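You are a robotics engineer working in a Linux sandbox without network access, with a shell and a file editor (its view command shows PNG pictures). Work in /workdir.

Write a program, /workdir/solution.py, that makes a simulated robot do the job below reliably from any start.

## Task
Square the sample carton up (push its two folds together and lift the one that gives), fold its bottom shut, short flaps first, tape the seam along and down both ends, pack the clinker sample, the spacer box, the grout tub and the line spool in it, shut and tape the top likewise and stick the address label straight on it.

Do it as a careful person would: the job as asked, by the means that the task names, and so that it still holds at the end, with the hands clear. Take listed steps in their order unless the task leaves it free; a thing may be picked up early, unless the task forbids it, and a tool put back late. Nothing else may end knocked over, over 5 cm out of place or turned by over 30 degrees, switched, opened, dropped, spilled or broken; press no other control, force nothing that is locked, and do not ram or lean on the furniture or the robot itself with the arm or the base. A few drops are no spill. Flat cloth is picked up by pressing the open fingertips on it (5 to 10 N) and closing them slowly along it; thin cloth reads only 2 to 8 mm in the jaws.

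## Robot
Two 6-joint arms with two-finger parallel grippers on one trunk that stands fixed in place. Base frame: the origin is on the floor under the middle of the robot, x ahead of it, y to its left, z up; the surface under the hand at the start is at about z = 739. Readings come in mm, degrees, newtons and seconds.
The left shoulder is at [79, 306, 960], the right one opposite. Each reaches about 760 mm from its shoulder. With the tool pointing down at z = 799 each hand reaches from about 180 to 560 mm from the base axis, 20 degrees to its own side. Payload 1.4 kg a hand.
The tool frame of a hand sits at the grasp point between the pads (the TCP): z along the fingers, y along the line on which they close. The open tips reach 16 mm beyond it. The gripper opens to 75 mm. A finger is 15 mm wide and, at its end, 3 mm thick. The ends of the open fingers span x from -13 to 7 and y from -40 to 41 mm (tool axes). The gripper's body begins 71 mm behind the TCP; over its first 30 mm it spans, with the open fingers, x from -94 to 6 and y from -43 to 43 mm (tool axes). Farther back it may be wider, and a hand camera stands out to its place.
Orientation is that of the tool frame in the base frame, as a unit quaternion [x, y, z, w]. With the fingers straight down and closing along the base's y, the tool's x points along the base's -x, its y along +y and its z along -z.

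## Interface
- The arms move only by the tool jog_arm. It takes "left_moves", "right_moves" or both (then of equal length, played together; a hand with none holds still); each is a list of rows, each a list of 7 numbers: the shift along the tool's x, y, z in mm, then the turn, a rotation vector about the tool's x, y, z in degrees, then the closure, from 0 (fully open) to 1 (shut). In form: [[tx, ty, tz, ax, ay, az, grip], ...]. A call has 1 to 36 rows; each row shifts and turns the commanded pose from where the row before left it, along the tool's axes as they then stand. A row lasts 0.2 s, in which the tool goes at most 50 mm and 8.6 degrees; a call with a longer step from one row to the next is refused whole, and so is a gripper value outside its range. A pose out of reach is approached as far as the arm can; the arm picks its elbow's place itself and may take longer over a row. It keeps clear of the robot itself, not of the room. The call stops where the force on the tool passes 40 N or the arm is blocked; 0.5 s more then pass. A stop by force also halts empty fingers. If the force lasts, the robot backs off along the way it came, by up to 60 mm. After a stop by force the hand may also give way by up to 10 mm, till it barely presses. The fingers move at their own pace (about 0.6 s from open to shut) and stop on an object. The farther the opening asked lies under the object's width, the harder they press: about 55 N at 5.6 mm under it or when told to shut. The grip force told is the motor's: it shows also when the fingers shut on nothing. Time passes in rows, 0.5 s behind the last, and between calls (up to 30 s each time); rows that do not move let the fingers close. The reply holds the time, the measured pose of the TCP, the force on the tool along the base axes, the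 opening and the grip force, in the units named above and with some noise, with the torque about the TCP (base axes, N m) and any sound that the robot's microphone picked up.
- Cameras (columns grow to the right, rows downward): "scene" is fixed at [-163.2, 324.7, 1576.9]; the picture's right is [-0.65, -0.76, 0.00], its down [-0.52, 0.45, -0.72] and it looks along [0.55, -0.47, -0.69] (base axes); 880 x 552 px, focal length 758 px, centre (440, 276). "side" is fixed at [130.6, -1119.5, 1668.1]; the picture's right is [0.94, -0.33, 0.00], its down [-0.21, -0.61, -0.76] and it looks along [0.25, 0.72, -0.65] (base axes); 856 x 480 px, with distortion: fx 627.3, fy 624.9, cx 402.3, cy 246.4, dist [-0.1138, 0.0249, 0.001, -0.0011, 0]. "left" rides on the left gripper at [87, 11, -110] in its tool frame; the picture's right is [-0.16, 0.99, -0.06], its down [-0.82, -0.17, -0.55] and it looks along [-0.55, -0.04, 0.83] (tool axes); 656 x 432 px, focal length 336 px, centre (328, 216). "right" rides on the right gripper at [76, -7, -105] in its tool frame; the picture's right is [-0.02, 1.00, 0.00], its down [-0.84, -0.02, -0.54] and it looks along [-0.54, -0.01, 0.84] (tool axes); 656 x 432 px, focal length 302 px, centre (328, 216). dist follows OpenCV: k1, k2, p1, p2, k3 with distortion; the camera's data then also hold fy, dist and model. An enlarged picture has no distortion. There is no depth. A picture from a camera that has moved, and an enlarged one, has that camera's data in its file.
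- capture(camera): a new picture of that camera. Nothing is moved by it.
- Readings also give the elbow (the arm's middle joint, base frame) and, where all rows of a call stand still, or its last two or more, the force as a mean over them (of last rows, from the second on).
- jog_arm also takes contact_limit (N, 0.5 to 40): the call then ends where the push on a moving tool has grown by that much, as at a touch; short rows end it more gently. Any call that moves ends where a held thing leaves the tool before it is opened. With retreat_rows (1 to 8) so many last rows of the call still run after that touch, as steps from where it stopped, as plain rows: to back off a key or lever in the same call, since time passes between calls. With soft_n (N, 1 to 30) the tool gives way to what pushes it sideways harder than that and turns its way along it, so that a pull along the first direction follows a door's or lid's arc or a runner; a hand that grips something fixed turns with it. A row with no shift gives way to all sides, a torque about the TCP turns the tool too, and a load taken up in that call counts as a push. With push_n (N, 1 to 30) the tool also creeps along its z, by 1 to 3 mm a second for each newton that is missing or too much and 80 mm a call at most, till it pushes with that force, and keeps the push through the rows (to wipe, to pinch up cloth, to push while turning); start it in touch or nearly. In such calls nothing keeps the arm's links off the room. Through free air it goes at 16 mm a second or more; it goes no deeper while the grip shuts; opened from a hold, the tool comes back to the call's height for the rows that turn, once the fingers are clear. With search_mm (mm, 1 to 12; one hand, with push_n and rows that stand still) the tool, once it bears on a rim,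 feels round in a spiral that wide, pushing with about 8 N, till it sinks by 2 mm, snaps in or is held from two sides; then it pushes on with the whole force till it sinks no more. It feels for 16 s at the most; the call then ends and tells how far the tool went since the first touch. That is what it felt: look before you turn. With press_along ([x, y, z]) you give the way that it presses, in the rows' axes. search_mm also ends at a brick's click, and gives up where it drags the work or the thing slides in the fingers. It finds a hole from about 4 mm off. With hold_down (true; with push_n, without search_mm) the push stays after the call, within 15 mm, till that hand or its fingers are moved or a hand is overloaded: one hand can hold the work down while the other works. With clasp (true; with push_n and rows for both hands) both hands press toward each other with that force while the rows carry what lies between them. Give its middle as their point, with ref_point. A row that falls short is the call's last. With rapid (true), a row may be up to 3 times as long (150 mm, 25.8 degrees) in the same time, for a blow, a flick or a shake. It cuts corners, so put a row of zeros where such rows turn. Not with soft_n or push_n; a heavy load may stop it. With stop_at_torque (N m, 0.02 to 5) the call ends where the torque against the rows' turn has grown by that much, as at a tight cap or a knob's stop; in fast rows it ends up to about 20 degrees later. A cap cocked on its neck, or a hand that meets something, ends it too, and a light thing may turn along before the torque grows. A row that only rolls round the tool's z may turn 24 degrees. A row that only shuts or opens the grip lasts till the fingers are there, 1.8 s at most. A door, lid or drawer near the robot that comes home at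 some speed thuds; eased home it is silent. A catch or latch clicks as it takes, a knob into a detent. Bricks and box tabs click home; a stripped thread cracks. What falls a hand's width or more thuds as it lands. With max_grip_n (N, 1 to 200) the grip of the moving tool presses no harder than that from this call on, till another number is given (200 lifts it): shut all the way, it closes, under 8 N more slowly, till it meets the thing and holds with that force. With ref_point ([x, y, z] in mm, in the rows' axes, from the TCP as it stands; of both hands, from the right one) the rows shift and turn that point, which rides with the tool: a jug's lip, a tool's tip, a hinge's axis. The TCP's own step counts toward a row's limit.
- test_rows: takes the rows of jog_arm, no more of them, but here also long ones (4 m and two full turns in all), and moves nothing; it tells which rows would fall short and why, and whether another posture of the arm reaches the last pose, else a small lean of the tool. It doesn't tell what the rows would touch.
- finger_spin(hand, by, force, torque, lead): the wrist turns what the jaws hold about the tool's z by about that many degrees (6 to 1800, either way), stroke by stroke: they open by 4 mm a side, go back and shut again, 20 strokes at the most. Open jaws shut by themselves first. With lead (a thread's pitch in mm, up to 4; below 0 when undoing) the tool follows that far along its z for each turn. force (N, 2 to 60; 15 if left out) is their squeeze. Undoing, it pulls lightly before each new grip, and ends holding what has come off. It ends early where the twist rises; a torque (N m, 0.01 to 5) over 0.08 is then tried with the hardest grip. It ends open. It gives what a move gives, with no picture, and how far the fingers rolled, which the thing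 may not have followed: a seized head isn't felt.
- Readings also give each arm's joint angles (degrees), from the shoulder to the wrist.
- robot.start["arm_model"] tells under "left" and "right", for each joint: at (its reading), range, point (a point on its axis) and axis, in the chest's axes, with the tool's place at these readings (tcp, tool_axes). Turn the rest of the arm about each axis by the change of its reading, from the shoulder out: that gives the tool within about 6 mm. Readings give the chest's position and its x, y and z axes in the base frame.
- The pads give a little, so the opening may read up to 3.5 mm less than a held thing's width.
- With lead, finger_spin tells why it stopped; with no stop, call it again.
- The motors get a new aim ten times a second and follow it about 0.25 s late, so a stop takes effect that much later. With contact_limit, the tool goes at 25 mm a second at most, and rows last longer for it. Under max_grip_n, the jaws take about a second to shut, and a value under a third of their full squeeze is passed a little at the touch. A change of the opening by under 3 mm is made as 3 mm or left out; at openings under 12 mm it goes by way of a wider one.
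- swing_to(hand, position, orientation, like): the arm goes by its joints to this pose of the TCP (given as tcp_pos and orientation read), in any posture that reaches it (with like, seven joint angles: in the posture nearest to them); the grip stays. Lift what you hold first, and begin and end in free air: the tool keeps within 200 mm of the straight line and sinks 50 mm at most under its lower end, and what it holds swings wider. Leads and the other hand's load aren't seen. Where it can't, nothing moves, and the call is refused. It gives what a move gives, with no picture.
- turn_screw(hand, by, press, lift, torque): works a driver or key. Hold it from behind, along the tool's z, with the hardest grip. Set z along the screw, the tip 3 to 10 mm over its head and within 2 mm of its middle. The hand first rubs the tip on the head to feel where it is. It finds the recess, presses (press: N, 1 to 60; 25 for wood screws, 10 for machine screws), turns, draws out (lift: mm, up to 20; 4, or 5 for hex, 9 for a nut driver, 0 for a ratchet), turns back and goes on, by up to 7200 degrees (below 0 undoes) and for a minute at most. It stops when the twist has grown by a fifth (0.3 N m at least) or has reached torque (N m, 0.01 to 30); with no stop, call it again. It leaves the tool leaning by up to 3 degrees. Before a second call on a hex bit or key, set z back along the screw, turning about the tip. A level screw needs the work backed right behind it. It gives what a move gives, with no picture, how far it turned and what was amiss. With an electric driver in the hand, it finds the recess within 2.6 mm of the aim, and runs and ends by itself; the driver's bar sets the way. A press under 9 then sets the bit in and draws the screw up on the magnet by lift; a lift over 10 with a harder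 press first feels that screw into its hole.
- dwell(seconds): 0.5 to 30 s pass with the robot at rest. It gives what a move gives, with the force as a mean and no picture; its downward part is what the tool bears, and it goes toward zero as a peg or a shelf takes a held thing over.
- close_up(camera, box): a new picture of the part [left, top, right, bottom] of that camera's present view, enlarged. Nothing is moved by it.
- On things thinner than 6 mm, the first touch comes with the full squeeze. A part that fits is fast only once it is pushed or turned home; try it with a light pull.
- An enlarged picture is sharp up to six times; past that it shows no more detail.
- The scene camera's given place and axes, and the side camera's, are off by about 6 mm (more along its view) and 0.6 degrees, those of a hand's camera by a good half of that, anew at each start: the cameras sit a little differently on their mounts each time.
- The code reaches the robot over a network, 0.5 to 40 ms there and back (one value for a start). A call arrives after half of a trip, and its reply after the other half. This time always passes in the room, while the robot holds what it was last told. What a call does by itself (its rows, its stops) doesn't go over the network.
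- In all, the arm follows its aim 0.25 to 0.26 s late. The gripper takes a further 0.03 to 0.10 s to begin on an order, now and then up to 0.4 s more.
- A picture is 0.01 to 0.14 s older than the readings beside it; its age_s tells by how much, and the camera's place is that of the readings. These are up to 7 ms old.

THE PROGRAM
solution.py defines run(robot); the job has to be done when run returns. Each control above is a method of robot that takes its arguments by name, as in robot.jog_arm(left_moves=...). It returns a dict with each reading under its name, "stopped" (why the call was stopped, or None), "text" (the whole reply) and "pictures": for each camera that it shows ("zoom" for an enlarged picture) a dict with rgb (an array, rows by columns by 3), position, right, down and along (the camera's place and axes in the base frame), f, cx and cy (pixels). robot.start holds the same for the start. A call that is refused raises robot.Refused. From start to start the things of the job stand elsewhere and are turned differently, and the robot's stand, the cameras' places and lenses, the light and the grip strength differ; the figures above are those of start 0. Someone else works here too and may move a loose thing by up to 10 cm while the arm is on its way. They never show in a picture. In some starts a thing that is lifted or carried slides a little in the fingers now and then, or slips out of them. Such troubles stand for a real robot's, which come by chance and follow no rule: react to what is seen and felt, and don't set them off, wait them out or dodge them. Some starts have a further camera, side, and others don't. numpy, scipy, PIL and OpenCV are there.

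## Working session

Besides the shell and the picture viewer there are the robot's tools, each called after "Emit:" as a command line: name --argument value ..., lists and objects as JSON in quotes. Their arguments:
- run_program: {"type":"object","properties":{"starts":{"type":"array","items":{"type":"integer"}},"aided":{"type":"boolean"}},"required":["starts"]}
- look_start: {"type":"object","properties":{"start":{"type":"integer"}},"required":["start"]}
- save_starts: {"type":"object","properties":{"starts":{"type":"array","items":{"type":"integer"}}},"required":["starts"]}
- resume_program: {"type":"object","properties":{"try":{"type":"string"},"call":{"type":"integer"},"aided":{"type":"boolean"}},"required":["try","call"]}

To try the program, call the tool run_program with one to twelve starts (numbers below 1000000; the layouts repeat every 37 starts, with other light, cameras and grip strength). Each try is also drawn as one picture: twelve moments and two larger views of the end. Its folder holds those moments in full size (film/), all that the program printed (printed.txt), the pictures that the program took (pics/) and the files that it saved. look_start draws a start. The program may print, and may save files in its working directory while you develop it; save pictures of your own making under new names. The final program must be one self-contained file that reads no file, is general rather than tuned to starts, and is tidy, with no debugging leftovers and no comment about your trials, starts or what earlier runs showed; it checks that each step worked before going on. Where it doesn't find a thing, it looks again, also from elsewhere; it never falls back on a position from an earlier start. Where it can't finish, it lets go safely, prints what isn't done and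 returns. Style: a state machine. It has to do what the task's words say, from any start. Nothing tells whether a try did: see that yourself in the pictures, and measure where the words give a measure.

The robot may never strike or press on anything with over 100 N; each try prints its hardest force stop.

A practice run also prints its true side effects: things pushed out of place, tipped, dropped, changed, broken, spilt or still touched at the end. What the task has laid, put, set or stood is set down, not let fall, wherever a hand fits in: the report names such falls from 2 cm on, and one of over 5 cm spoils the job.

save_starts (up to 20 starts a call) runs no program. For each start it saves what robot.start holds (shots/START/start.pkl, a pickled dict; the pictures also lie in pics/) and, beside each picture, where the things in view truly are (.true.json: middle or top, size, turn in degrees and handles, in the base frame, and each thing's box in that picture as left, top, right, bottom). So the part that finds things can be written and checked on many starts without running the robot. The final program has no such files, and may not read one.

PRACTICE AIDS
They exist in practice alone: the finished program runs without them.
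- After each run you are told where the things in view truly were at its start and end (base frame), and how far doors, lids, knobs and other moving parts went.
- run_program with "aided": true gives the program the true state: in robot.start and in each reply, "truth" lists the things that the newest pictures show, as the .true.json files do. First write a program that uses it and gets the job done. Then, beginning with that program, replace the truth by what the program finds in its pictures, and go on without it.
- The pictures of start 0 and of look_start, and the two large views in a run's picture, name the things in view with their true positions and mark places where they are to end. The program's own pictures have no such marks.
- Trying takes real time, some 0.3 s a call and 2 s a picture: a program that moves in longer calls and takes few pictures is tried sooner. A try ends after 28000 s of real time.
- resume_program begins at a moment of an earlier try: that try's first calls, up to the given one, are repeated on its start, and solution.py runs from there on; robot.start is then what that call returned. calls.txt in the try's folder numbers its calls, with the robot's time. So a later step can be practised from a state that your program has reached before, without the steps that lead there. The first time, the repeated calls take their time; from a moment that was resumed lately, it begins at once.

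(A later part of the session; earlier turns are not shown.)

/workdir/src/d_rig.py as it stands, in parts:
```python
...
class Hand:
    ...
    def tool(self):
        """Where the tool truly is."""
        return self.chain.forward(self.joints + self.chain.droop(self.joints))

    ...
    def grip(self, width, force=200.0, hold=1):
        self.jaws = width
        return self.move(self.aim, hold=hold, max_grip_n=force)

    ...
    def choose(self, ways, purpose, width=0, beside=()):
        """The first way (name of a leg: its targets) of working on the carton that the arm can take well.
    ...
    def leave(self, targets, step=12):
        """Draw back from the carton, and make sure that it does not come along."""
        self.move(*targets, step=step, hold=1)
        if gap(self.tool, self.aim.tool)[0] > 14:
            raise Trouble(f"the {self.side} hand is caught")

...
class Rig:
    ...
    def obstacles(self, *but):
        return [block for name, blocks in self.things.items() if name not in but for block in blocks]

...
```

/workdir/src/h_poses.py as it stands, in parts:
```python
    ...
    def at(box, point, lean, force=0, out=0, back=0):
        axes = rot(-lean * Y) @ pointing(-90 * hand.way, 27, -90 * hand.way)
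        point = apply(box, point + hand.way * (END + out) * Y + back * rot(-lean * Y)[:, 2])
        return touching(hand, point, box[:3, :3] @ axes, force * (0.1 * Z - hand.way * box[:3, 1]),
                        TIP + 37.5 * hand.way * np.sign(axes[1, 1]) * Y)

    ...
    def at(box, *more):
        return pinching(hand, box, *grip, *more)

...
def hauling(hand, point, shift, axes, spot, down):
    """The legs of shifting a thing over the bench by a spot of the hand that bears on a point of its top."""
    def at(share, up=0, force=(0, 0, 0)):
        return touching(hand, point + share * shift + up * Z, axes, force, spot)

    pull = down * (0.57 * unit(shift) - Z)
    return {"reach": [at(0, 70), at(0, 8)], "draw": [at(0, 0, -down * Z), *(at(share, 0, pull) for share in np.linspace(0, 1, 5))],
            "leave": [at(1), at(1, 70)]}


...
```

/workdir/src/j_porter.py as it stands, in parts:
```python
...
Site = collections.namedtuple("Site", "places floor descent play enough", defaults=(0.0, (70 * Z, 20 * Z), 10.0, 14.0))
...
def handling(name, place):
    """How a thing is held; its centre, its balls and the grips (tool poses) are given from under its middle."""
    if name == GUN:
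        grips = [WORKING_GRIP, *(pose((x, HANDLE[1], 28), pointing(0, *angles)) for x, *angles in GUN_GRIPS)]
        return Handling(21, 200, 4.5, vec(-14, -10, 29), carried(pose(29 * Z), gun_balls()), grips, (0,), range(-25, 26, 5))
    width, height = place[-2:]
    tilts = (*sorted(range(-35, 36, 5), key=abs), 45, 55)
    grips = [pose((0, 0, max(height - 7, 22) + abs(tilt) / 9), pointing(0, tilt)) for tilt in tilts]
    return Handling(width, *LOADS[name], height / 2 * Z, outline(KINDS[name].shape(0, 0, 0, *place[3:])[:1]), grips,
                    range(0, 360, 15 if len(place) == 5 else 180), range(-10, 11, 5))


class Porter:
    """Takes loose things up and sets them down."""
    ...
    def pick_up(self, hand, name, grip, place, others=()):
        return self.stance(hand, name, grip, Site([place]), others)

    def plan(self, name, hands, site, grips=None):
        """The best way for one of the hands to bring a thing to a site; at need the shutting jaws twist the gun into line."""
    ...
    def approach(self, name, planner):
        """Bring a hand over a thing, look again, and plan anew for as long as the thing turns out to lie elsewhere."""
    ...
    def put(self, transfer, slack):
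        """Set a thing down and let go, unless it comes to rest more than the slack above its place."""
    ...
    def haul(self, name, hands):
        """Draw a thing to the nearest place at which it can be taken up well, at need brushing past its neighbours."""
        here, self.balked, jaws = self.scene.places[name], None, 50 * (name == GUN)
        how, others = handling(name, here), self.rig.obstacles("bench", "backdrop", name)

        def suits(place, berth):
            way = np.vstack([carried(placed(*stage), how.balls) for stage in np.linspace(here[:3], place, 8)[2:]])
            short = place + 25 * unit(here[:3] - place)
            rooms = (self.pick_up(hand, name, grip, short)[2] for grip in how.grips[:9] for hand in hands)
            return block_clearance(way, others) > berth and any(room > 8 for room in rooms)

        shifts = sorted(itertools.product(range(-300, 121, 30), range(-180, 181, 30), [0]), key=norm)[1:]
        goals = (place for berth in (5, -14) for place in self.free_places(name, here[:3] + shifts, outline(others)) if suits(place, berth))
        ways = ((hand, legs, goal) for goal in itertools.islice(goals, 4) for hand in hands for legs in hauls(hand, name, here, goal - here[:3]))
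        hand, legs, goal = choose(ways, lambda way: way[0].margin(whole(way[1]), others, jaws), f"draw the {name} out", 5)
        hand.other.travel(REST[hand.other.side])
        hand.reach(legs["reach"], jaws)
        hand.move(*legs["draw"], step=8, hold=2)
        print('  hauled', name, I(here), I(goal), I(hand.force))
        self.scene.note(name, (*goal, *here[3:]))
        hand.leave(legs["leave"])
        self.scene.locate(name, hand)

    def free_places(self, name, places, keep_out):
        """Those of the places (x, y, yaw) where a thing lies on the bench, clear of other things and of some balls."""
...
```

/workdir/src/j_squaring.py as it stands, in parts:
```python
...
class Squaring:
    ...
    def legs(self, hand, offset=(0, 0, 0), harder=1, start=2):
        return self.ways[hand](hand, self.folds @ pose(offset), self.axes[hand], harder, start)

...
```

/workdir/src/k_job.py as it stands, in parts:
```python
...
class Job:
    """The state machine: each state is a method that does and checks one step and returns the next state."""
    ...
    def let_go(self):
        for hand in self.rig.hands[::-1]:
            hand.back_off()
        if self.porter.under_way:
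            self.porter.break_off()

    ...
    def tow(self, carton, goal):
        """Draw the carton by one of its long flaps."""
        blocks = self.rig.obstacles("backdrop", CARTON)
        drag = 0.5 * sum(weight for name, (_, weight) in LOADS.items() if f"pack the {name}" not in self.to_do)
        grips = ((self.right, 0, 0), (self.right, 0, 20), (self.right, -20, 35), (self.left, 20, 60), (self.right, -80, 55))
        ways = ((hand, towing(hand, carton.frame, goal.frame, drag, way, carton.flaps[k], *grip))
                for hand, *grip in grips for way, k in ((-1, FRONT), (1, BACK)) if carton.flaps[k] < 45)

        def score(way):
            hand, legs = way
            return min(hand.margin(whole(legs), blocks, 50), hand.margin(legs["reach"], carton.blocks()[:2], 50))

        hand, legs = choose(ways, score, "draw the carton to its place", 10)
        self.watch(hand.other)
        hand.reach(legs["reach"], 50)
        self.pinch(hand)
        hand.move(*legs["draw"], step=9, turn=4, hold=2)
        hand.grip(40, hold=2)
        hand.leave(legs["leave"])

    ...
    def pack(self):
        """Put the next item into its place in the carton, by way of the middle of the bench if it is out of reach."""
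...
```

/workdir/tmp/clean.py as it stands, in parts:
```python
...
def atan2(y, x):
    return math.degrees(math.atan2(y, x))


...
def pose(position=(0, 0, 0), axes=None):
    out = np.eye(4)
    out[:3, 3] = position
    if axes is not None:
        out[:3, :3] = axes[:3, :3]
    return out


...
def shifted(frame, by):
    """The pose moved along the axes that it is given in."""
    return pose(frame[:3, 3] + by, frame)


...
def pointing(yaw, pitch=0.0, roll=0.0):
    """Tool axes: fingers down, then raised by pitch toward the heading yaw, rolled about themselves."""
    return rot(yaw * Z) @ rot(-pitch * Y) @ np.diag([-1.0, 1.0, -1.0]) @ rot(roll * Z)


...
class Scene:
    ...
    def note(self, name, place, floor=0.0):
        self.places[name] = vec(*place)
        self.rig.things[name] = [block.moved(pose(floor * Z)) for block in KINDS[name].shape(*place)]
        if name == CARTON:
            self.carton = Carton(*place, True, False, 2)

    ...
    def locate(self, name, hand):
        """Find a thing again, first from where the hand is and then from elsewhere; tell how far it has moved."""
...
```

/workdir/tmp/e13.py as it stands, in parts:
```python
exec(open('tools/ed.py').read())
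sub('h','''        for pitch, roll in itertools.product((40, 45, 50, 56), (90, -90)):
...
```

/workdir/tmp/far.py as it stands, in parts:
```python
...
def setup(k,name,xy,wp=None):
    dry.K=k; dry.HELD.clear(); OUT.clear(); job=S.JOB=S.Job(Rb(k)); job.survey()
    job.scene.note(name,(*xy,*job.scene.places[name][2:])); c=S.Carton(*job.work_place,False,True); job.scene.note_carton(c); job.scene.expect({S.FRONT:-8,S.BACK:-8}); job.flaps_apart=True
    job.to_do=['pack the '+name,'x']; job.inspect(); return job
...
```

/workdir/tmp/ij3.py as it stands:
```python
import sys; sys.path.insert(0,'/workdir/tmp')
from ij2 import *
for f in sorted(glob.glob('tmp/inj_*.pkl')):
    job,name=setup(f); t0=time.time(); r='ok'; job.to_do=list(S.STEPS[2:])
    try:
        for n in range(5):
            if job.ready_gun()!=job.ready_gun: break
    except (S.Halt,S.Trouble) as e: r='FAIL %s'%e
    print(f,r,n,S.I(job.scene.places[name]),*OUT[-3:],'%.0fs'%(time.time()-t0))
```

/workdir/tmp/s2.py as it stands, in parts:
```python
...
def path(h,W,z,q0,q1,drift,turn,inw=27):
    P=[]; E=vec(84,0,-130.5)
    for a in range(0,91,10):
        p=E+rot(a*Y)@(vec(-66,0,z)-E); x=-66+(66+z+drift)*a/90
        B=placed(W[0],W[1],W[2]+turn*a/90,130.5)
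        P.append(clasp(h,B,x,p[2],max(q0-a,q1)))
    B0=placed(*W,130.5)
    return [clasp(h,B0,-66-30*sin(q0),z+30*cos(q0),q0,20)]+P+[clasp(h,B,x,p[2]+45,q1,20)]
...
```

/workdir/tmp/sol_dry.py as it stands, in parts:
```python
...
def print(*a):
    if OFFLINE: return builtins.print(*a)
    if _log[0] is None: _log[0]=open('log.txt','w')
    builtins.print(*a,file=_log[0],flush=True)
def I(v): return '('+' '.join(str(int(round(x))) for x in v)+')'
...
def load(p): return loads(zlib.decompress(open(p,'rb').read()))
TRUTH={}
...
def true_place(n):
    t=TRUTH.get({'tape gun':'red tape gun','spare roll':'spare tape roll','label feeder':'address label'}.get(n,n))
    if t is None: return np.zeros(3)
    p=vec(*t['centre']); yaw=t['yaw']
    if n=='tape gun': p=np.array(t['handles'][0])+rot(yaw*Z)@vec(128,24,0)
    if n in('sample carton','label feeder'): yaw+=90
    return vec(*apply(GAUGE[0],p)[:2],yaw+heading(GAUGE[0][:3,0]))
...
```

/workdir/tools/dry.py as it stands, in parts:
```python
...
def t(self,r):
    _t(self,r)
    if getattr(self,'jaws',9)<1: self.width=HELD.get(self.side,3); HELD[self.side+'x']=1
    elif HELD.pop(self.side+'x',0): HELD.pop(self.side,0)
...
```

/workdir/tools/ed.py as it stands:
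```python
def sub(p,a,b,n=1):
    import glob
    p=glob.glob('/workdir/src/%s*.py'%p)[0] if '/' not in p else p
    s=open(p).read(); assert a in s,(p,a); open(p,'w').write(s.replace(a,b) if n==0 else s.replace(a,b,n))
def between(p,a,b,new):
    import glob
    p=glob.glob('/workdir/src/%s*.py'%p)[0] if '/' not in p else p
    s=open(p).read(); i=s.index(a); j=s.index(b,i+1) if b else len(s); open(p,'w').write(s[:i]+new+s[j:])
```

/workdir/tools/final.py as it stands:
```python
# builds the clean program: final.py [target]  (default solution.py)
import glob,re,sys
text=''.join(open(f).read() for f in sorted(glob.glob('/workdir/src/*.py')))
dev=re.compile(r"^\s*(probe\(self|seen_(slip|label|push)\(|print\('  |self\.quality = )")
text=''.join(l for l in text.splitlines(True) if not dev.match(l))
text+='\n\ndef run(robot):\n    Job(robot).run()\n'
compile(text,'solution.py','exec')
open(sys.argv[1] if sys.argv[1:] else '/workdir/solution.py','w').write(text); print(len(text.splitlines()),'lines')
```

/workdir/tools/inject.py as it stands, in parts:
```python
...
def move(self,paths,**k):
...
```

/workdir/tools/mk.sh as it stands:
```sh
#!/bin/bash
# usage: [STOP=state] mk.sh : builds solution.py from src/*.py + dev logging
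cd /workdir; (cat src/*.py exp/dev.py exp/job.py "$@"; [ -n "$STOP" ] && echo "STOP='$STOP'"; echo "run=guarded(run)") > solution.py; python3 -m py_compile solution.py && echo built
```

Emit:
resume_program --try "119_start313" --call 1393 --aided true

```text
start 313: the program ran to its end; ended at 1620 s after 5 calls; force stops 1, the hardest at 49 N; side effects: none; picture: runs/121_start313/film.png
truly, at the start (base frame, mm): sample carton middle [501.0, -99.0, 740.0], turned -116.0 degrees; clinker sample middle [404.0, 122.0, 751.0], turned -129.0 degrees; sample carton inside top [461.0, -80.0, 821.0], turned -116.0 degrees; spacer box middle [510.0, 90.0, 755.0], turned -7.0 degrees; grout tub middle [699.0, -13.0, 758.0], turned 57.0 degrees; line spool middle [474.0, 265.0, 755.0], turned -139.0 degrees; address label middle [645.0, 124.0, 813.0], turned -103.0 degrees; sample carton back bottom flap middle [348.0, -203.0, 749.0], turned to 0.0 degrees (shut 90.0, open 0.0); sample carton right bottom flap middle [339.0, -232.0, 742.0], turned to -0.0 degrees (shut 90.0, open 0.0); sample carton front bottom flap middle [419.0, -59.0, 740.0], turned to 0.0 degrees (shut 90.0, open 0.0); sample carton left bottom flap middle [435.0, -34.0, 746.0], turned to 0.0 degrees (shut 90.0, open 0.0); sample carton back wall middle [430.0, -243.0, 749.0], turned to 178.0 degrees (shut 90.0, open 0.0); sample carton right wall middle [417.0, -270.0, 742.0], turned to 2.0 degrees (shut 90.0, open 0.0); sample carton left wall middle [514.0, -72.0, 746.0], turned to 2.0 degrees (shut 90.0, open 0.0); sample carton back top flap middle [512.0, -283.0, 749.0], turned to 0.0 degrees (shut 90.0, open 0.0); sample carton right top flap middle [496.0,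 -308.0, 742.0], turned to -0.0 degrees (shut 90.0, open 0.0)
truly, at the end (base frame, mm): sample carton middle [554.0, -154.0, 790.0], turned -55.0 degrees; clinker sample middle [452.0, -195.0, 758.0], turned 121.0 degrees; sample carton inside top [487.0, -201.0, 746.0], turned -55.0 degrees; spacer box middle [525.0, -186.0, 762.0], turned -56.0 degrees; grout tub middle [699.0, -14.0, 758.0], turned 57.0 degrees; line spool middle [475.0, -116.0, 763.0], turned -15.0 degrees; address label middle [645.0, 124.0, 813.0], turned -103.0 degrees; label feeder middle [670.0, 118.0, 775.0], turned -103.0 degrees; sample carton front top flap middle [558.0, -151.0, 881.0], turned to -8.0 degrees (shut 90.0, open 0.0); sample carton front bottom flap middle [520.0, -178.0, 740.0], turned to 90.1 degrees (shut 90.0, open 0.0); sample carton left bottom flap middle [446.0, -143.0, 743.0], turned to 89.8 degrees (shut 90.0, open 0.0); sample carton left wall middle [423.0, -110.0, 790.0], turned to 89.8 degrees (shut 90.0, open 0.0); leaflet middle [867.0, -142.0, 870.0], turned -95.0 degrees; sample carton left top flap middle [423.0, -110.0, 878.0], turned to 0.2 degrees (shut 90.0, open 0.0); sample carton right bottom flap middle [527.0, -260.0, 743.0], turned to 89.8 degrees (shut 90.0, open 0.0); pouch pack middle [860.0, 210.0, 759.0], turned -97.0 degrees
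truly, parts that move: sample carton back bottom flap turns from 90 (shut) to 0 (open) degrees: 0 at the start, -20.5 to 90.3 on the way, 90.1 at the end; sample carton right bottom flap turns from 90 (shut) to 0 (open) degrees: -0 at the start, -1.4 to 124.7 on the way, 89.8 at the end; sample carton front bottom flap turns from 90 (shut) to 0 (open) degrees: 0 at the start, -22.1 to 90.3 on the way, 90.1 at the end; sample carton left bottom flap turns from 90 (shut) to 0 (open) degrees: 0 at the start, -0.4 to 126.9 on the way, 89.8 at the end; sample carton back wall turns from 90 (shut) to 0 (open) degrees: 178 at the start, 45 to 178 on the way, 90.1 at the end; sample carton right wall turns from 90 (shut) to 0 (open) degrees: 2 at the start, 2 to 135 on the way, 89.8 at the end; sample carton left wall turns from 90 (shut) to 0 (open) degrees: 2 at the start, 2 to 135 on the way, 89.8 at the end; sample carton back top flap turns from 90 (shut) to 0 (open) degrees: 0 at the start, -21.1 to 1.3 on the way, -6.5 at the end
(636 -5 767) (-1 1 1) (28 67 0 63 -3 90 3) [699.0, -14.0, 758.0]
```

View /workdir/runs/121_start313/peek.png

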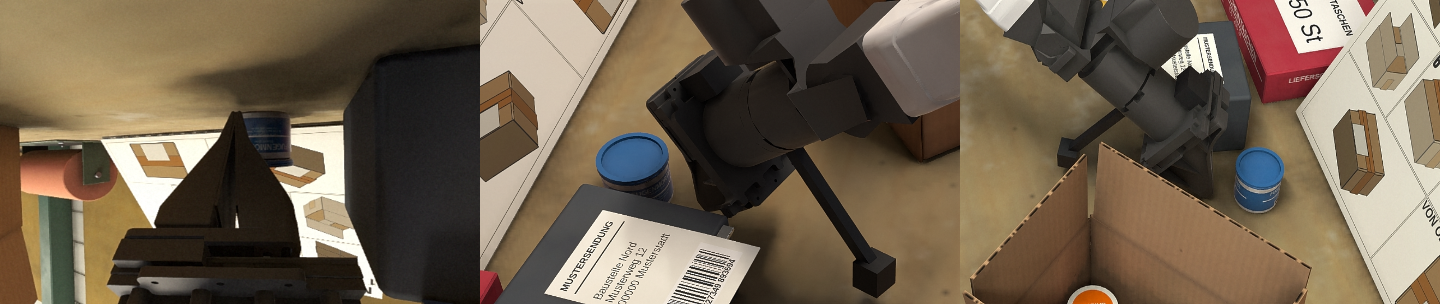

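```bash
cd /workdir; tools/mk.sh; for d in runs/*_start{17,54,91,128,165,202,239,276}; do [ -d $d ] && echo $d $(tail -3 $d/printed.txt | cut -c1-150 | tr '\n' '|'); done | tail -4; grep -h "tub" runs/110_start276/log.txt | cut -c1-120 | head -8; python3 - <<'E'
import pickle,numpy as np
L=pickle.load(open('tmp/lay.pkl','rb')); L=L if isinstance(L,dict) else dict(enumerate(L))
R=sorted(((round(min(np.hypot(P[n][0]-60,P[n][1]-s) for s in(300,-300))),k,n[-5:],tuple(np.round(P[n][:2]).astype(int).tolist())) for k,P in L.items() for n in P if n.split()[-1] in('tub','spool','box','sample')),reverse=True); print(R[:8])
E
```

```text
built
runs/091_start17
runs/096_start239
runs/097_start239
runs/110_start276
  877 find grout tub (697 -3 0) q0.40 err (0 0 0)
  miss grout tub left (0 1) q0.07
  924 find grout tub (347 22 0) q0.44 err (0 0 0)
  940 find grout tub (348 21 0) q0.59 err (0 0 0)
  miss grout tub right (0 0) q0.68
[(700, 17, 't tub', (699, -13)), (634, 23, 'spool', (625, 12)), (627, 24, 't tub', (637, 54)), (592, 24, 'r box', (577, -12)), (587, 3, 'spool', (608, 90)), (578, 20, 'spool', (564, 17)), (572, 13, 'r box', (555, 14)), (564, 28, 'ample', (604, 153))]
```

```bash
cd /workdir && cat > tmp/far2.py <<'E'
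import sys; sys.path.insert(0,'/workdir/tmp')
from far import *
name='grout tub'; job=setup(17,name,(691,-22)); P=job.porter
for xy in ((697,-3),(691,-22),(702,-14),(708,-10)):
  job.scene.note(name,(*xy,*job.scene.places[name][2:])); here=job.scene.places[name]; how=S.handling(name,here); print(xy,S.I(here))
  for h in job.rig.hands:
    R=[]
    for tilt in (45,50,55,60,65,-45,-55):
        g=S.pose((0,0,max(here[-1]-7,22)+abs(tilt)/9),S.pointing(0,tilt)); tool,_,m=P.pick_up(h,name,g,here)
        R.append('%d:%d %s'%(tilt,m,dry.why(m,h,[S.shifted(tool,u*S.Z) for u in(0,20,70)],job.rig.obstacles('backdrop',name),how.width+10)[2:]))
    print(' ',h.side[0],*R,sep=' | ')
E
python3 tmp/far2.py; grep -n "def solve" -A34 src/b_arm.py | cut -d- -f2- | cut -c1-150
```

```text
(697, -3) (697 -3 0 52 40)
  | l | 45:-141 2/3:far | 50:-124 2/3:far | 55:-101 2/3:far | 60:1 2/3:far | 65:4 0/3:cam-bench | -45:-122 0/3:far | -55:-123 2/3:j5
  | r | 45:-138 2/3:far | 50:-122 2/3:far | 55:-1 2/3:far | 60:-4 0/3:arm-carton | 65:-5 0/3:arm-carton | -45:-120 2/3:j5 | -55:-123 2/3:j5
(691, -22) (691 -22 0 52 40)
  | l | 45:-143 2/3:far | 50:-127 2/3:far | 55:-105 2/3:far | 60:16 0/3:cam-bench | 65:4 0/3:cam-bench | -45:-128 0/3:j5 | -55:-121 2/3:j5
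  | r | 45:-125 2/3:far | 50:-101 2/3:far | 55:3 0/3:arm-carton | 60:-1 0/3:arm-carton | 65:-5 0/3:arm-carton | -45:-121 2/3:j5 | -55:-124 2/3:j5
(702, -14) (702 -14 0 52 40)
  | l | 45:-150 2/3:far | 50:-133 2/3:far | 55:-118 2/3:far | 60:2 0/3:fing-feeder | 65:4 0/3:cam-bench | -45:-127 0/3:j5 | -55:-124 0/3:far
  | r | 45:-138 2/3:far | 50:-122 2/3:far | 55:-1 0/3:arm-carton | 60:-6 0/3:arm-carton | 65:-12 0/3:arm-carton | -45:-121 2/3:j5 | -55:-124 2/3:j5
(708, -10) (708 -10 0 52 40)
  | l | 45:-153 2/3:far | 50:-137 2/3:far | 55:-122 2/3:far | 60:-4 0/3:fing-feeder | 65:3 0/3:cam-bench | -45:-127 0/3:j5 | -55:-126 0/3:far
  | r | 45:-145 2/3:far | 50:-129 2/3:far | 55:-114 2/3:far | 60:-7 0/3:arm-carton | 65:-15 0/3:arm-carton | -45:-123 0/3:far | -55:-124 2/3:j5
76:    def solve(self, tool):
        """Joint angles for a tool pose, and the degrees left to the nearest limit (below 0: out of reach)."""
        tool = inverse(self.base) @ tool
        wrist = apply(tool, self.wrist_in_tool)
        yaw = heading(wrist - self.foot)
        c, s = cos(yaw), sin(yaw)
        m = np.array([[c, s, 0], [-s, c, 0], [0, 0, 1]]) @ tool[:3, :3] @ self.tool[:3, :3].T
        side = math.degrees(math.asin(max(-1.0, min(1.0, -m[1, 2]))))
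        pitch, roll = atan2(m[0, 2], m[2, 2]), atan2(m[1, 0], m[1, 1])
        out = math.hypot(*(wrist - self.foot)[:2]) - (self.point[1][0] - self.foot[0]) + self.wrist_drop * sin(pitch)
        up = wrist[2] - self.point[1][2] + self.wrist_drop * cos(pitch)
        span = math.hypot(out, up)
        beyond = max(0.0, span - self.upper - self.fore)
        bend = (span ** 2 - self.upper ** 2 - self.fore ** 2) / (2 * self.upper * self.fore)
        bend = math.degrees(math.acos(max(-1.0, min(1.0, bend))))
        shoulder = atan2(out, up) - atan2(self.fore * sin(bend), self.upper + self.fore * cos(bend))
        elbow = bend - self.fore_lean
        joints = self.at + vec(yaw * self.sense[0], shoulder, elbow, pitch - shoulder - elbow,
                               side * self.sense[1], roll * self.sense[2])
        spare = min((joints - self.range[:, 0]).min(), (self.range[:, 1] - joints).min(), bend - 12 - beyond)
        return joints, float(spare)

    def balls(self, joints, hand):
        """The hand's balls (given in the tool frame), the wrist and the arm as balls in the base frame."""
        links = self.links(joints)
        motor = apply(self.tool, self.wrist_in_tool) + 60 * X
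        parts = [(links[5] @ self.tool, hand),
                 (links[3], string_of_balls(motor, self.point[3], 30, 3)),
                 (links[2], string_of_balls(self.point[3], self.point[2] + (10, -36, 62), 33, 8)),
                 (links[1], string_of_balls(self.point[2], (self.point[1] + self.point[2]) / 2, 45, 3))]
        return np.concatenate([carried(link, balls) for link, balls in parts], axis=-2)


def string_of_balls(start, end, radius, count):
    return np.array([(*p, radius) for p in np.linspace(start, end, count)])
```

```bash
cd /workdir && cat > tmp/e14.py <<'E'
exec(open('tools/ed.py').read())
sub('j_p',"key=abs), 45, 55)","key=abs), 45, 55, 59, 62)")
sub('j_p','''        hand.move(*legs["draw"], step=8, hold=2)
        print('  hauled', name, I(here), I(goal), I(hand.force))
        self.scene.note(name, (*goal, *here[3:]))
        hand.leave(legs["leave"])
''','''        for aim in legs["draw"]:
            hand.move(aim, step=8)
            if hand.tool[2, 3] < aim.tool[2, 3] - 14:
                break
        print('  hauled', name, I(here), I(goal), I(hand.force), I((hand.tool - aim.tool)[:3, 3]))
        self.scene.note(name, (*here[:2] + (aim.tool - legs["draw"][0].tool)[:2, 3], *here[2:]))
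        hand.leave([aim.tool, shifted(aim.tool, 70 * Z)])
''')
sub('j_p','''at need brushing past its neighbours."""''','''at need brushing past its neighbours.

        The hand stops as soon as it sinks, for then it has slid off the thing.
        """''')
sub('j_p','ways = ((hand, legs, goal) for goal in','ways = ((hand, legs) for goal in')
sub('j_p','hand, legs, goal = choose(ways,','hand, legs = choose(ways,')
sub('j_p',"I(here), I(goal), I(hand.force)","I(here), I(hand.force)")
sub('h','''*(at(share, 0, pull) for share in np.linspace(0, 1, 5))],
            "leave": [at(1), at(1, 70)]}''','''*(at(share, 0, pull) for share in np.linspace(0, 1, 9))]}''')
E
python3 tmp/e14.py && tools/mk.sh && cat > tmp/far3.py <<'E'
import sys; sys.path.insert(0,'/workdir/tmp')
from far import *
from multiprocessing import Pool
name='grout tub'; ot=S.Porter.take
def take(self,t): OUT.append('tilt%d'%round(S.atan2(t.grip[0,2],-t.grip[2,2]))); return ot(self,t)
S.Porter.take=take
def one(xy):
    job=setup(17,name,xy); t0=time.time()
    try: job.history.append((job.to_do[0],job.pack)); job.pack(); r='ok'
    except (S.Halt,S.Trouble) as e: r='FAIL %s'%e
    return xy,r,*OUT,'%.0fs'%(time.time()-t0)
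for o in Pool(2).imap(one,((697,-3),(691,-22),(702,-14),(708,-10),(700,-20),(694,-12))): print(*o)
E
PYTHONWARNINGS=ignore python3 tmp/far3.py; python3 - <<'E'
import glob,cv2,numpy as np,os
rows=[]
for d in('runs/119_start314','runs/118_start305'):
    F=sorted(glob.glob(d+'/pics/*_right.png'),key=lambda f:int(os.path.basename(f).split('_')[0]))
    def green(f):
        h=cv2.cvtColor(cv2.imread(f),cv2.COLOR_BGR2HSV); return ((h[...,0]>50)&(h[...,0]<85)&(h[...,1]>140)&(h[...,2]>50)).sum()
    print(d,[(os.path.basename(f).split('_')[0],int(green(f))) for f in F[-24:-8]])
E
```

```text
built
(697, -3) ok [5] tilt62 L:tub tilt-35 R:tub 7s
(691, -22) ok [3] tilt55 R:tub 5s
(702, -14) ok tilt62 L:tub tilt-35 R:tub 8s
(708, -10) ok [0] tilt62 L:tub tilt-35 R:tub 8s
(700, -20) ok [1] tilt55 R:tub 4s
(694, -12) ok [3] tilt55 R:tub 4s
runs/119_start314 [('1019', 286), ('1030', 373), ('1033', 318), ('1049', 172), ('1061', 114), ('1072', 603), ('1075', 525), ('1101', 67), ('1137', 0), ('1174', 0), ('1230', 0), ('1251', 0), ('1259', 0), ('1262', 0), ('1279', 0), ('1283', 0)]
runs/118_start305 [('1041', 0), ('1044', 0), ('1075', 0), ('1087', 13), ('1098', 8), ('1101', 3), ('1131', 6), ('1171', 0), ('1203', 0), ('1244', 0), ('1302', 0), ('1323', 0), ('1329', 0), ('1332', 0), ('1354', 0), ('1358', 0)]
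```

```bash
cd /workdir && cat > exp/far.py <<'E'

# dev: take the far tub with steep tilts, and haul it
def _sv(self,old=Job.survey):
    self.to_do[1:]=['t62','b62','t59','b59','haul','haul']; return old(self)
Job.survey=_sv
def _dec(self):
    s=self.to_do.pop(0); P=self.porter; L=self.left; n='grout tub'; p=self.scene.places[n]; LAST.setdefault('home',p[:3].copy())
    try:
        if s=='haul': P.haul(n,[L]); builtins.print('haul',I(p[:2]),'->',I(self.scene.places[n][:2]),I(true_place(n)[:2])); return self.decide
        g=handling(n,p).grips[-1 if s[1:]=='62' else -2]
        goals=[LAST['home']] if s[0]=='b' else list(itertools.islice(P.free_places(n,[(x,y,0) for x in range(340,480,20) for y in range(200,380,20)],np.array([[0,0,900,1.]])),12))
        t=P.take(P.approach(n,lambda:P.plan(n,[L],Site(goals),[g]))); w=L.width; P.put(t,11); self.scene.locate(n,L)
        builtins.print(s,'m%d'%t.margin,'w%.1f'%w,I(t.goal[:2]),'->',I(true_place(n)[:2]),TRUTH[n]['centre'][2])
    except Trouble as e: builtins.print(s,'TROUBLE',e); self.let_go()
    return self.decide
Job.decide=_dec
E
tools/mk.sh exp/far.py; python3 - <<'E'
import cv2,numpy as np
cv2.imwrite('tmp/m.jpg',np.hstack([cv2.resize(cv2.imread(f'runs/119_start314/pics/{k}_right.png'),(328,216)) for k in(1033,1049,1075,1101)]))
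E
```

```text
built
```

Emit:
run_program --starts '[313,1016]' --aided true

```text
start 313: the program ran to its end; ended at 337 s after 319 calls; force stops 0; side effects: none; picture: runs/122_start313/film.png
truly, at the start (base frame, mm): sample carton middle [501.0, -99.0, 740.0], turned -116.0 degrees; clinker sample middle [404.0, 122.0, 751.0], turned -129.0 degrees; sample carton inside top [461.0, -80.0, 821.0], turned -116.0 degrees; spacer box middle [510.0, 90.0, 755.0], turned -7.0 degrees; grout tub middle [699.0, -13.0, 758.0], turned 57.0 degrees; line spool middle [474.0, 265.0, 755.0], turned -139.0 degrees; address label middle [645.0, 124.0, 813.0], turned -103.0 degrees; sample carton back bottom flap middle [348.0, -203.0, 749.0], turned to 0.0 degrees (shut 90.0, open 0.0); sample carton right bottom flap middle [339.0, -232.0, 742.0], turned to -0.0 degrees (shut 90.0, open 0.0); sample carton front bottom flap middle [419.0, -59.0, 740.0], turned to 0.0 degrees (shut 90.0, open 0.0); sample carton left bottom flap middle [435.0, -34.0, 746.0], turned to 0.0 degrees (shut 90.0, open 0.0); sample carton back wall middle [430.0, -243.0, 749.0], turned to 178.0 degrees (shut 90.0, open 0.0); sample carton right wall middle [417.0, -270.0, 742.0], turned to 2.0 degrees (shut 90.0, open 0.0); sample carton left wall middle [514.0, -72.0, 746.0], turned to 2.0 degrees (shut 90.0, open 0.0); sample carton back top flap middle [512.0, -283.0, 749.0], turned to 0.0 degrees (shut 90.0, open 0.0); sample carton right top flap middle [496.0, -308.0, 742.0], turned to -0.0 degrees (shut 90.0, open 0.0)
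truly, at the end (base frame, mm): sample carton middle [501.0, -99.0, 740.0], turned -116.0 degrees; clinker sample middle [404.0, 122.0, 751.0], turned -129.0 degrees; sample carton inside top [461.0, -80.0, 821.0], turned -116.0 degrees; spacer box middle [510.0, 90.0, 755.0], turned -7.0 degrees; grout tub middle [695.0, -10.0, 758.0], turned 73.0 degrees; line spool middle [474.0, 265.0, 755.0], turned -139.0 degrees; address label middle [645.0, 124.0, 813.0], turned -103.0 degrees; red tape gun middle [479.0, -511.0, 767.0], turned 51.0 degrees; sample carton right bottom flap middle [339.0, -232.0, 742.0], turned to -0.0 degrees (shut 90.0, open 0.0); sample carton right wall middle [417.0, -270.0, 742.0], turned to 2.0 degrees (shut 90.0, open 0.0); sample carton back bottom flap middle [348.0, -203.0, 749.0], turned to 0.0 degrees (shut 90.0, open 0.0); sample carton back wall middle [430.0, -243.0, 749.0], turned to 178.0 degrees (shut 90.0, open 0.0); sample carton right top flap middle [496.0, -308.0, 742.0], turned to -0.0 degrees (shut 90.0, open 0.0); crayon pack middle [614.0, 329.0, 748.0], turned -30.0 degrees; spare tape roll middle [505.0, -706.0, 761.0], turned -94.0 degrees; sample carton back top flap middle [512.0, -283.0, 749.0], turned to 0.0 degrees (shut 90.0, open 0.0)
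truly, parts that move: sample carton back bottom flap turns from 90 (shut) to 0 (open) degrees: 0 at the start, 0 to 0 on the way, 0 at the end; sample carton right bottom flap turns from 90 (shut) to 0 (open) degrees: -0 at the start, -0 to -0 on the way, -0 at the end; sample carton front bottom flap turns from 90 (shut) to 0 (open) degrees: 0 at the start, 0 to 0 on the way, 0 at the end; sample carton left bottom flap turns from 90 (shut) to 0 (open) degrees: 0 at the start, 0 to 0 on the way, 0 at the end; sample carton back wall turns from 90 (shut) to 0 (open) degrees: 178 at the start, 178 to 178 on the way, 178 at the end; sample carton right wall turns from 90 (shut) to 0 (open) degrees: 2 at the start, 2 to 2 on the way, 2 at the end; sample carton left wall turns from 90 (shut) to 0 (open) degrees: 2 at the start, 2 to 2 on the way, 2 at the end; sample carton back top flap turns from 90 (shut) to 0 (open) degrees: 0 at the start, 0 to 0 on the way, 0 at the end
t62 m7 w52.1 (360 200) -> (360 200) 758.0
b62 m7 w51.2 (695 -8) -> (693 -5) 758.0
t59 m7 w51.5 (360 200) -> (363 198) 758.0
b59 m9 w51.8 (695 -8) -> (691 -5) 758.0
haul TROUBLE there is no room to draw the grout tub out
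haul TROUBLE there is no room to draw the grout tub out

start 1016: the program ran to its end; ended at 373 s after 346 calls; force stops 0; side effects: none; picture: runs/122_start1016/film.png
truly, at the start (base frame, mm): sample carton middle [501.0, -99.0, 740.0], turned -116.0 degrees; clinker sample middle [404.0, 122.0, 751.0], turned -129.0 degrees; sample carton inside top [461.0, -80.0, 821.0], turned -116.0 degrees; spacer box middle [510.0, 90.0, 755.0], turned -7.0 degrees; grout tub middle [699.0, -13.0, 758.0], turned 57.0 degrees; line spool middle [474.0, 265.0, 755.0], turned -139.0 degrees; address label middle [645.0, 124.0, 813.0], turned -103.0 degrees; sample carton back bottom flap middle [348.0, -203.0, 749.0], turned to 0.0 degrees (shut 90.0, open 0.0); sample carton right bottom flap middle [339.0, -232.0, 742.0], turned to -0.0 degrees (shut 90.0, open 0.0); sample carton front bottom flap middle [419.0, -59.0, 740.0], turned to 0.0 degrees (shut 90.0, open 0.0); sample carton left bottom flap middle [435.0, -34.0, 746.0], turned to 0.0 degrees (shut 90.0, open 0.0); sample carton back wall middle [430.0, -243.0, 749.0], turned to 178.0 degrees (shut 90.0, open 0.0); sample carton right wall middle [417.0, -270.0, 742.0], turned to 2.0 degrees (shut 90.0, open 0.0); sample carton left wall middle [514.0, -72.0, 746.0], turned to 2.0 degrees (shut 90.0, open 0.0); sample carton back top flap middle [512.0, -283.0, 749.0], turned to 0.0 degrees (shut 90.0, open 0.0); sample carton right top flap middle [496.0, -308.0, 742.0], turned to -0.0 degrees (shut 90.0, open 0.0)
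truly, at the end (base frame, mm): sample carton middle [501.0, -99.0, 740.0], turned -116.0 degrees; clinker sample middle [404.0, 122.0, 751.0], turned -129.0 degrees; sample carton inside top [461.0, -80.0, 821.0], turned -116.0 degrees; spacer box middle [510.0, 90.0, 755.0], turned -7.0 degrees; grout tub middle [695.0, -13.0, 758.0], turned 57.0 degrees; line spool middle [474.0, 265.0, 755.0], turned -139.0 degrees; address label middle [645.0, 124.0, 813.0], turned -103.0 degrees; red tape gun middle [479.0, -511.0, 767.0], turned 51.0 degrees; sample carton right bottom flap middle [339.0, -232.0, 742.0], turned to -0.0 degrees (shut 90.0, open 0.0); sample carton right wall middle [417.0, -270.0, 742.0], turned to 2.0 degrees (shut 90.0, open 0.0); sample carton back bottom flap middle [348.0, -203.0, 749.0], turned to 0.0 degrees (shut 90.0, open 0.0); sample carton back wall middle [430.0, -243.0, 749.0], turned to 178.0 degrees (shut 90.0, open 0.0); sample carton right top flap middle [496.0, -308.0, 742.0], turned to -0.0 degrees (shut 90.0, open 0.0); crayon pack middle [614.0, 329.0, 748.0], turned -30.0 degrees; spare tape roll middle [505.0, -706.0, 761.0], turned -94.0 degrees; sample carton back top flap middle [512.0, -283.0, 749.0], turned to 0.0 degrees (shut 90.0, open 0.0)
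truly, parts that move: sample carton back bottom flap turns from 90 (shut) to 0 (open) degrees: 0 at the start, 0 to 0 on the way, 0 at the end; sample carton right bottom flap turns from 90 (shut) to 0 (open) degrees: -0 at the start, -0 to -0 on the way, -0 at the end; sample carton front bottom flap turns from 90 (shut) to 0 (open) degrees: 0 at the start, 0 to 0 on the way, 0 at the end; sample carton left bottom flap turns from 90 (shut) to 0 (open) degrees: 0 at the start, 0 to 0 on the way, 0 at the end; sample carton back wall turns from 90 (shut) to 0 (open) degrees: 178 at the start, 178 to 178 on the way, 178 at the end; sample carton right wall turns from 90 (shut) to 0 (open) degrees: 2 at the start, 2 to 2 on the way, 2 at the end; sample carton left wall turns from 90 (shut) to 0 (open) degrees: 2 at the start, 2 to 2 on the way, 2 at the end; sample carton back top flap turns from 90 (shut) to 0 (open) degrees: 0 at the start, 0 to 0 on the way, 0 at the end
t62 m2 w50.7 (380 240) -> (381 234) 758.0
b62 m2 w51.3 (698 -8) -> (697 -4) 758.0
t59 m2 w50.6 (380 240) -> (384 238) 758.0
b59 m5 w50.8 (698 -8) -> (692 -7) 758.0
haul TROUBLE there is no room to draw the grout tub out
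haul TROUBLE there is no room to draw the grout tub out
```

View /workdir/tmp/m.jpg

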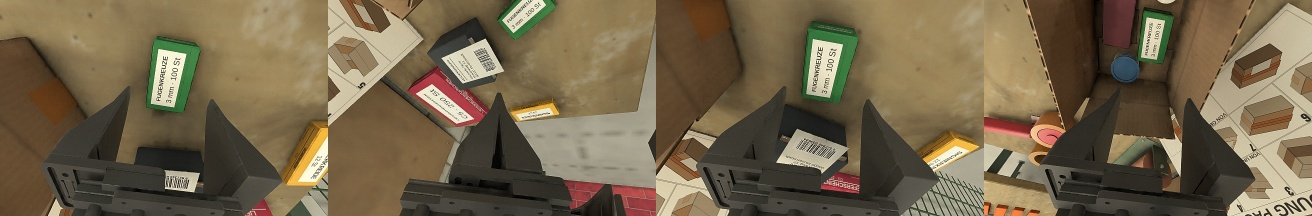

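```bash
cd /workdir && python3 tools/final.py && wc -l solution.py && grep -c "probe\|seen_\|TRUTH" solution.py; diff old/clean_119.py solution.py
```

```text
2694 lines
2694 solution.py
0
1349,1350c1349
<     return {"reach": [at(0, 70), at(0, 8)], "draw": [at(0, 0, -down * Z), *(at(share, 0, pull) for share in np.linspace(0, 1, 5))],
<             "leave": [at(1), at(1, 70)]}
---
>     return {"reach": [at(0, 70), at(0, 8)], "draw": [at(0, 0, -down * Z), *(at(share, 0, pull) for share in np.linspace(0, 1, 9))]}
1638c1637
<     tilts = (*sorted(range(-35, 36, 5), key=abs), 45, 55)
---
>     tilts = (*sorted(range(-35, 36, 5), key=abs), 45, 55, 59, 62)
1815c1814,1817
<         """Draw a thing to the nearest place at which it can be taken up well, at need brushing past its neighbours."""
---
>         """Draw a thing to the nearest place at which it can be taken up well, at need brushing past its neighbours.
> 
>         The hand stops as soon as it sinks, for then it has slid off the thing.
>         """
1827,1828c1829,1830
<         ways = ((hand, legs, goal) for goal in itertools.islice(goals, 4) for hand in hands for legs in hauls(hand, name, here, goal - here[:3]))
<         hand, legs, goal = choose(ways, lambda way: way[0].margin(whole(way[1]), others, jaws), f"draw the {name} out", 5)
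---
>         ways = ((hand, legs) for goal in itertools.islice(goals, 4) for hand in hands for legs in hauls(hand, name, here, goal - here[:3]))
>         hand, legs = choose(ways, lambda way: way[0].margin(whole(way[1]), others, jaws), f"draw the {name} out", 5)
1831,1833c1833,1838
<         hand.move(*legs["draw"], step=8, hold=2)
<         self.scene.note(name, (*goal, *here[3:]))
<         hand.leave(legs["leave"])
---
>         for aim in legs["draw"]:
>             hand.move(aim, step=8)
>             if hand.tool[2, 3] < aim.tool[2, 3] - 14:
>                 break
>         self.scene.note(name, (*here[:2] + (aim.tool - legs["draw"][0].tool)[:2, 3], *here[2:]))
>         hand.leave([aim.tool, shifted(aim.tool, 70 * Z)])
```

```bash
cd /workdir && export PYTHONWARNINGS=ignore && cp solution.py old/clean_123.py && rm -rf old/src_123 && cp -r src old/src_123 && tools/mk.sh >/dev/null 2>&1; (timeout 200 python3 tmp/ij3.py 2>&1 | tail -30); python3 tools/final.py; cmp solution.py old/clean_123.py
```

```text
tmp/inj_12_2.pkl ok 2 (462 -537 59 0) R:gun/10 3s
tmp/inj_1_11.pkl FAIL no room 0 (615 -465 114 0) 0s
tmp/inj_1_2.pkl FAIL no room 0 (603 -471 105 0) 0s
tmp/inj_3_2.pkl ok 2 (376 -525 100 0) R:gun/0 2s
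tmp/inj_4_10.pkl FAIL no room 0 (550 -517 91 0) 0s
tmp/inj_4_2.pkl ok 1 (387 -449 115 0) 0s
2694 lines
```

```bash
cd /workdir && sed -n 1325,1352p solution.py && sed -n 1808,1842p solution.py
```

```text
            "begin": [at(-END, 30, -90, -30, 5), *(at(-END, TOP, facing, 6 + 0.4 * facing, 2) for facing in (-90, -60, -30, 0)),
                      at(-100, TOP, 0, 6, 6), at(-20, TOP, 0, 0, 6)],
            "along": [at(60, TOP, 0, 40, 6), at(100, TOP, 0, 59, 5)],
            "edge": [at(END + 11, TOP, 0, 59, 1.5)],
            "end": [at(END, 45, 90, 59, 1), at(END, 40, 90, 59, 5), at(END, 2, 90, 57, 5)],
            "cut": [at(END, z, 90, lean, 3.5, max(0, 42 - lean) / 2)
                    for z, lean in ((-6, 48), (-12, 41), (-16, 37), (-8, 35), (-2, 32), (4, 29), (12, 27))],
            "leave": [at(END, -2, 90, 40, off=24), at(END, 110, 90, 30, off=24), at(-60, TOP, 0, 0, off=50)]}


def toppling(hand, gun, axes):
    """The legs of easing an upright gun over onto its side plate, by the top of its roll."""
    def at(y, z):
        return touching(hand, apply(gun, (0, y, z)), axes)

    return {"reach": [at(-62, 160), at(-62, 92)], "push": [at(-28, 92), at(50, 103)], "leave": [at(50, 170)]}


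def hauling(hand, point, shift, axes, spot, down):
    """The legs of shifting a thing over the bench by a spot of the hand that bears on a point of its top."""
    def at(share, up=0, force=(0, 0, 0)):
        return touching(hand, point + share * shift + up * Z, axes, force, spot)

    pull = down * (0.57 * unit(shift) - Z)
    return {"reach": [at(0, 70), at(0, 8)], "draw": [at(0, 0, -down * Z), *(at(share, 0, pull) for share in np.linspace(0, 1, 9))]}


def hauls(hand, name, place, shift):

    def beyond_grasp(self, name, hands):
        """Whether the hands have no room to take a thing up where it lies, or have just been balked there."""
        return name == self.balked or self.plan(name, hands, Site([self.scene.places[name]], enough=0)).margin < -3

    def haul(self, name, hands):
        """Draw a thing to the nearest place at which it can be taken up well, at need brushing past its neighbours.

        The hand stops as soon as it sinks, for then it has slid off the thing.
        """
        here, self.balked, jaws = self.scene.places[name], None, 50 * (name == GUN)
        how, others = handling(name, here), self.rig.obstacles("bench", "backdrop", name)

        def suits(place, berth):
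            way = np.vstack([carried(placed(*stage), how.balls) for stage in np.linspace(here[:3], place, 8)[2:]])
            short = place + 25 * unit(here[:3] - place)
            rooms = (self.pick_up(hand, name, grip, short)[2] for grip in how.grips[:9] for hand in hands)
            return block_clearance(way, others) > berth and any(room > 8 for room in rooms)

        shifts = sorted(itertools.product(range(-300, 121, 30), range(-180, 181, 30), [0]), key=norm)[1:]
        goals = (place for berth in (5, -14) for place in self.free_places(name, here[:3] + shifts, outline(others)) if suits(place, berth))
        ways = ((hand, legs) for goal in itertools.islice(goals, 4) for hand in hands for legs in hauls(hand, name, here, goal - here[:3]))
        hand, legs = choose(ways, lambda way: way[0].margin(whole(way[1]), others, jaws), f"draw the {name} out", 5)
        hand.other.travel(REST[hand.other.side])
        hand.reach(legs["reach"], jaws)
        for aim in legs["draw"]:
            hand.move(aim, step=8)
            if hand.tool[2, 3] < aim.tool[2, 3] - 14:
                break
        self.scene.note(name, (*here[:2] + (aim.tool - legs["draw"][0].tool)[:2, 3], *here[2:]))
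        hand.leave([aim.tool, shifted(aim.tool, 70 * Z)])
        self.scene.locate(name, hand)

    def free_places(self, name, places, keep_out):
        """Those of the places (x, y, yaw) where a thing lies on the bench, clear of other things and of some balls."""
```

```bash
cd /workdir && cmp solution.py old/clean_123.py && echo same
```

```text
same
```

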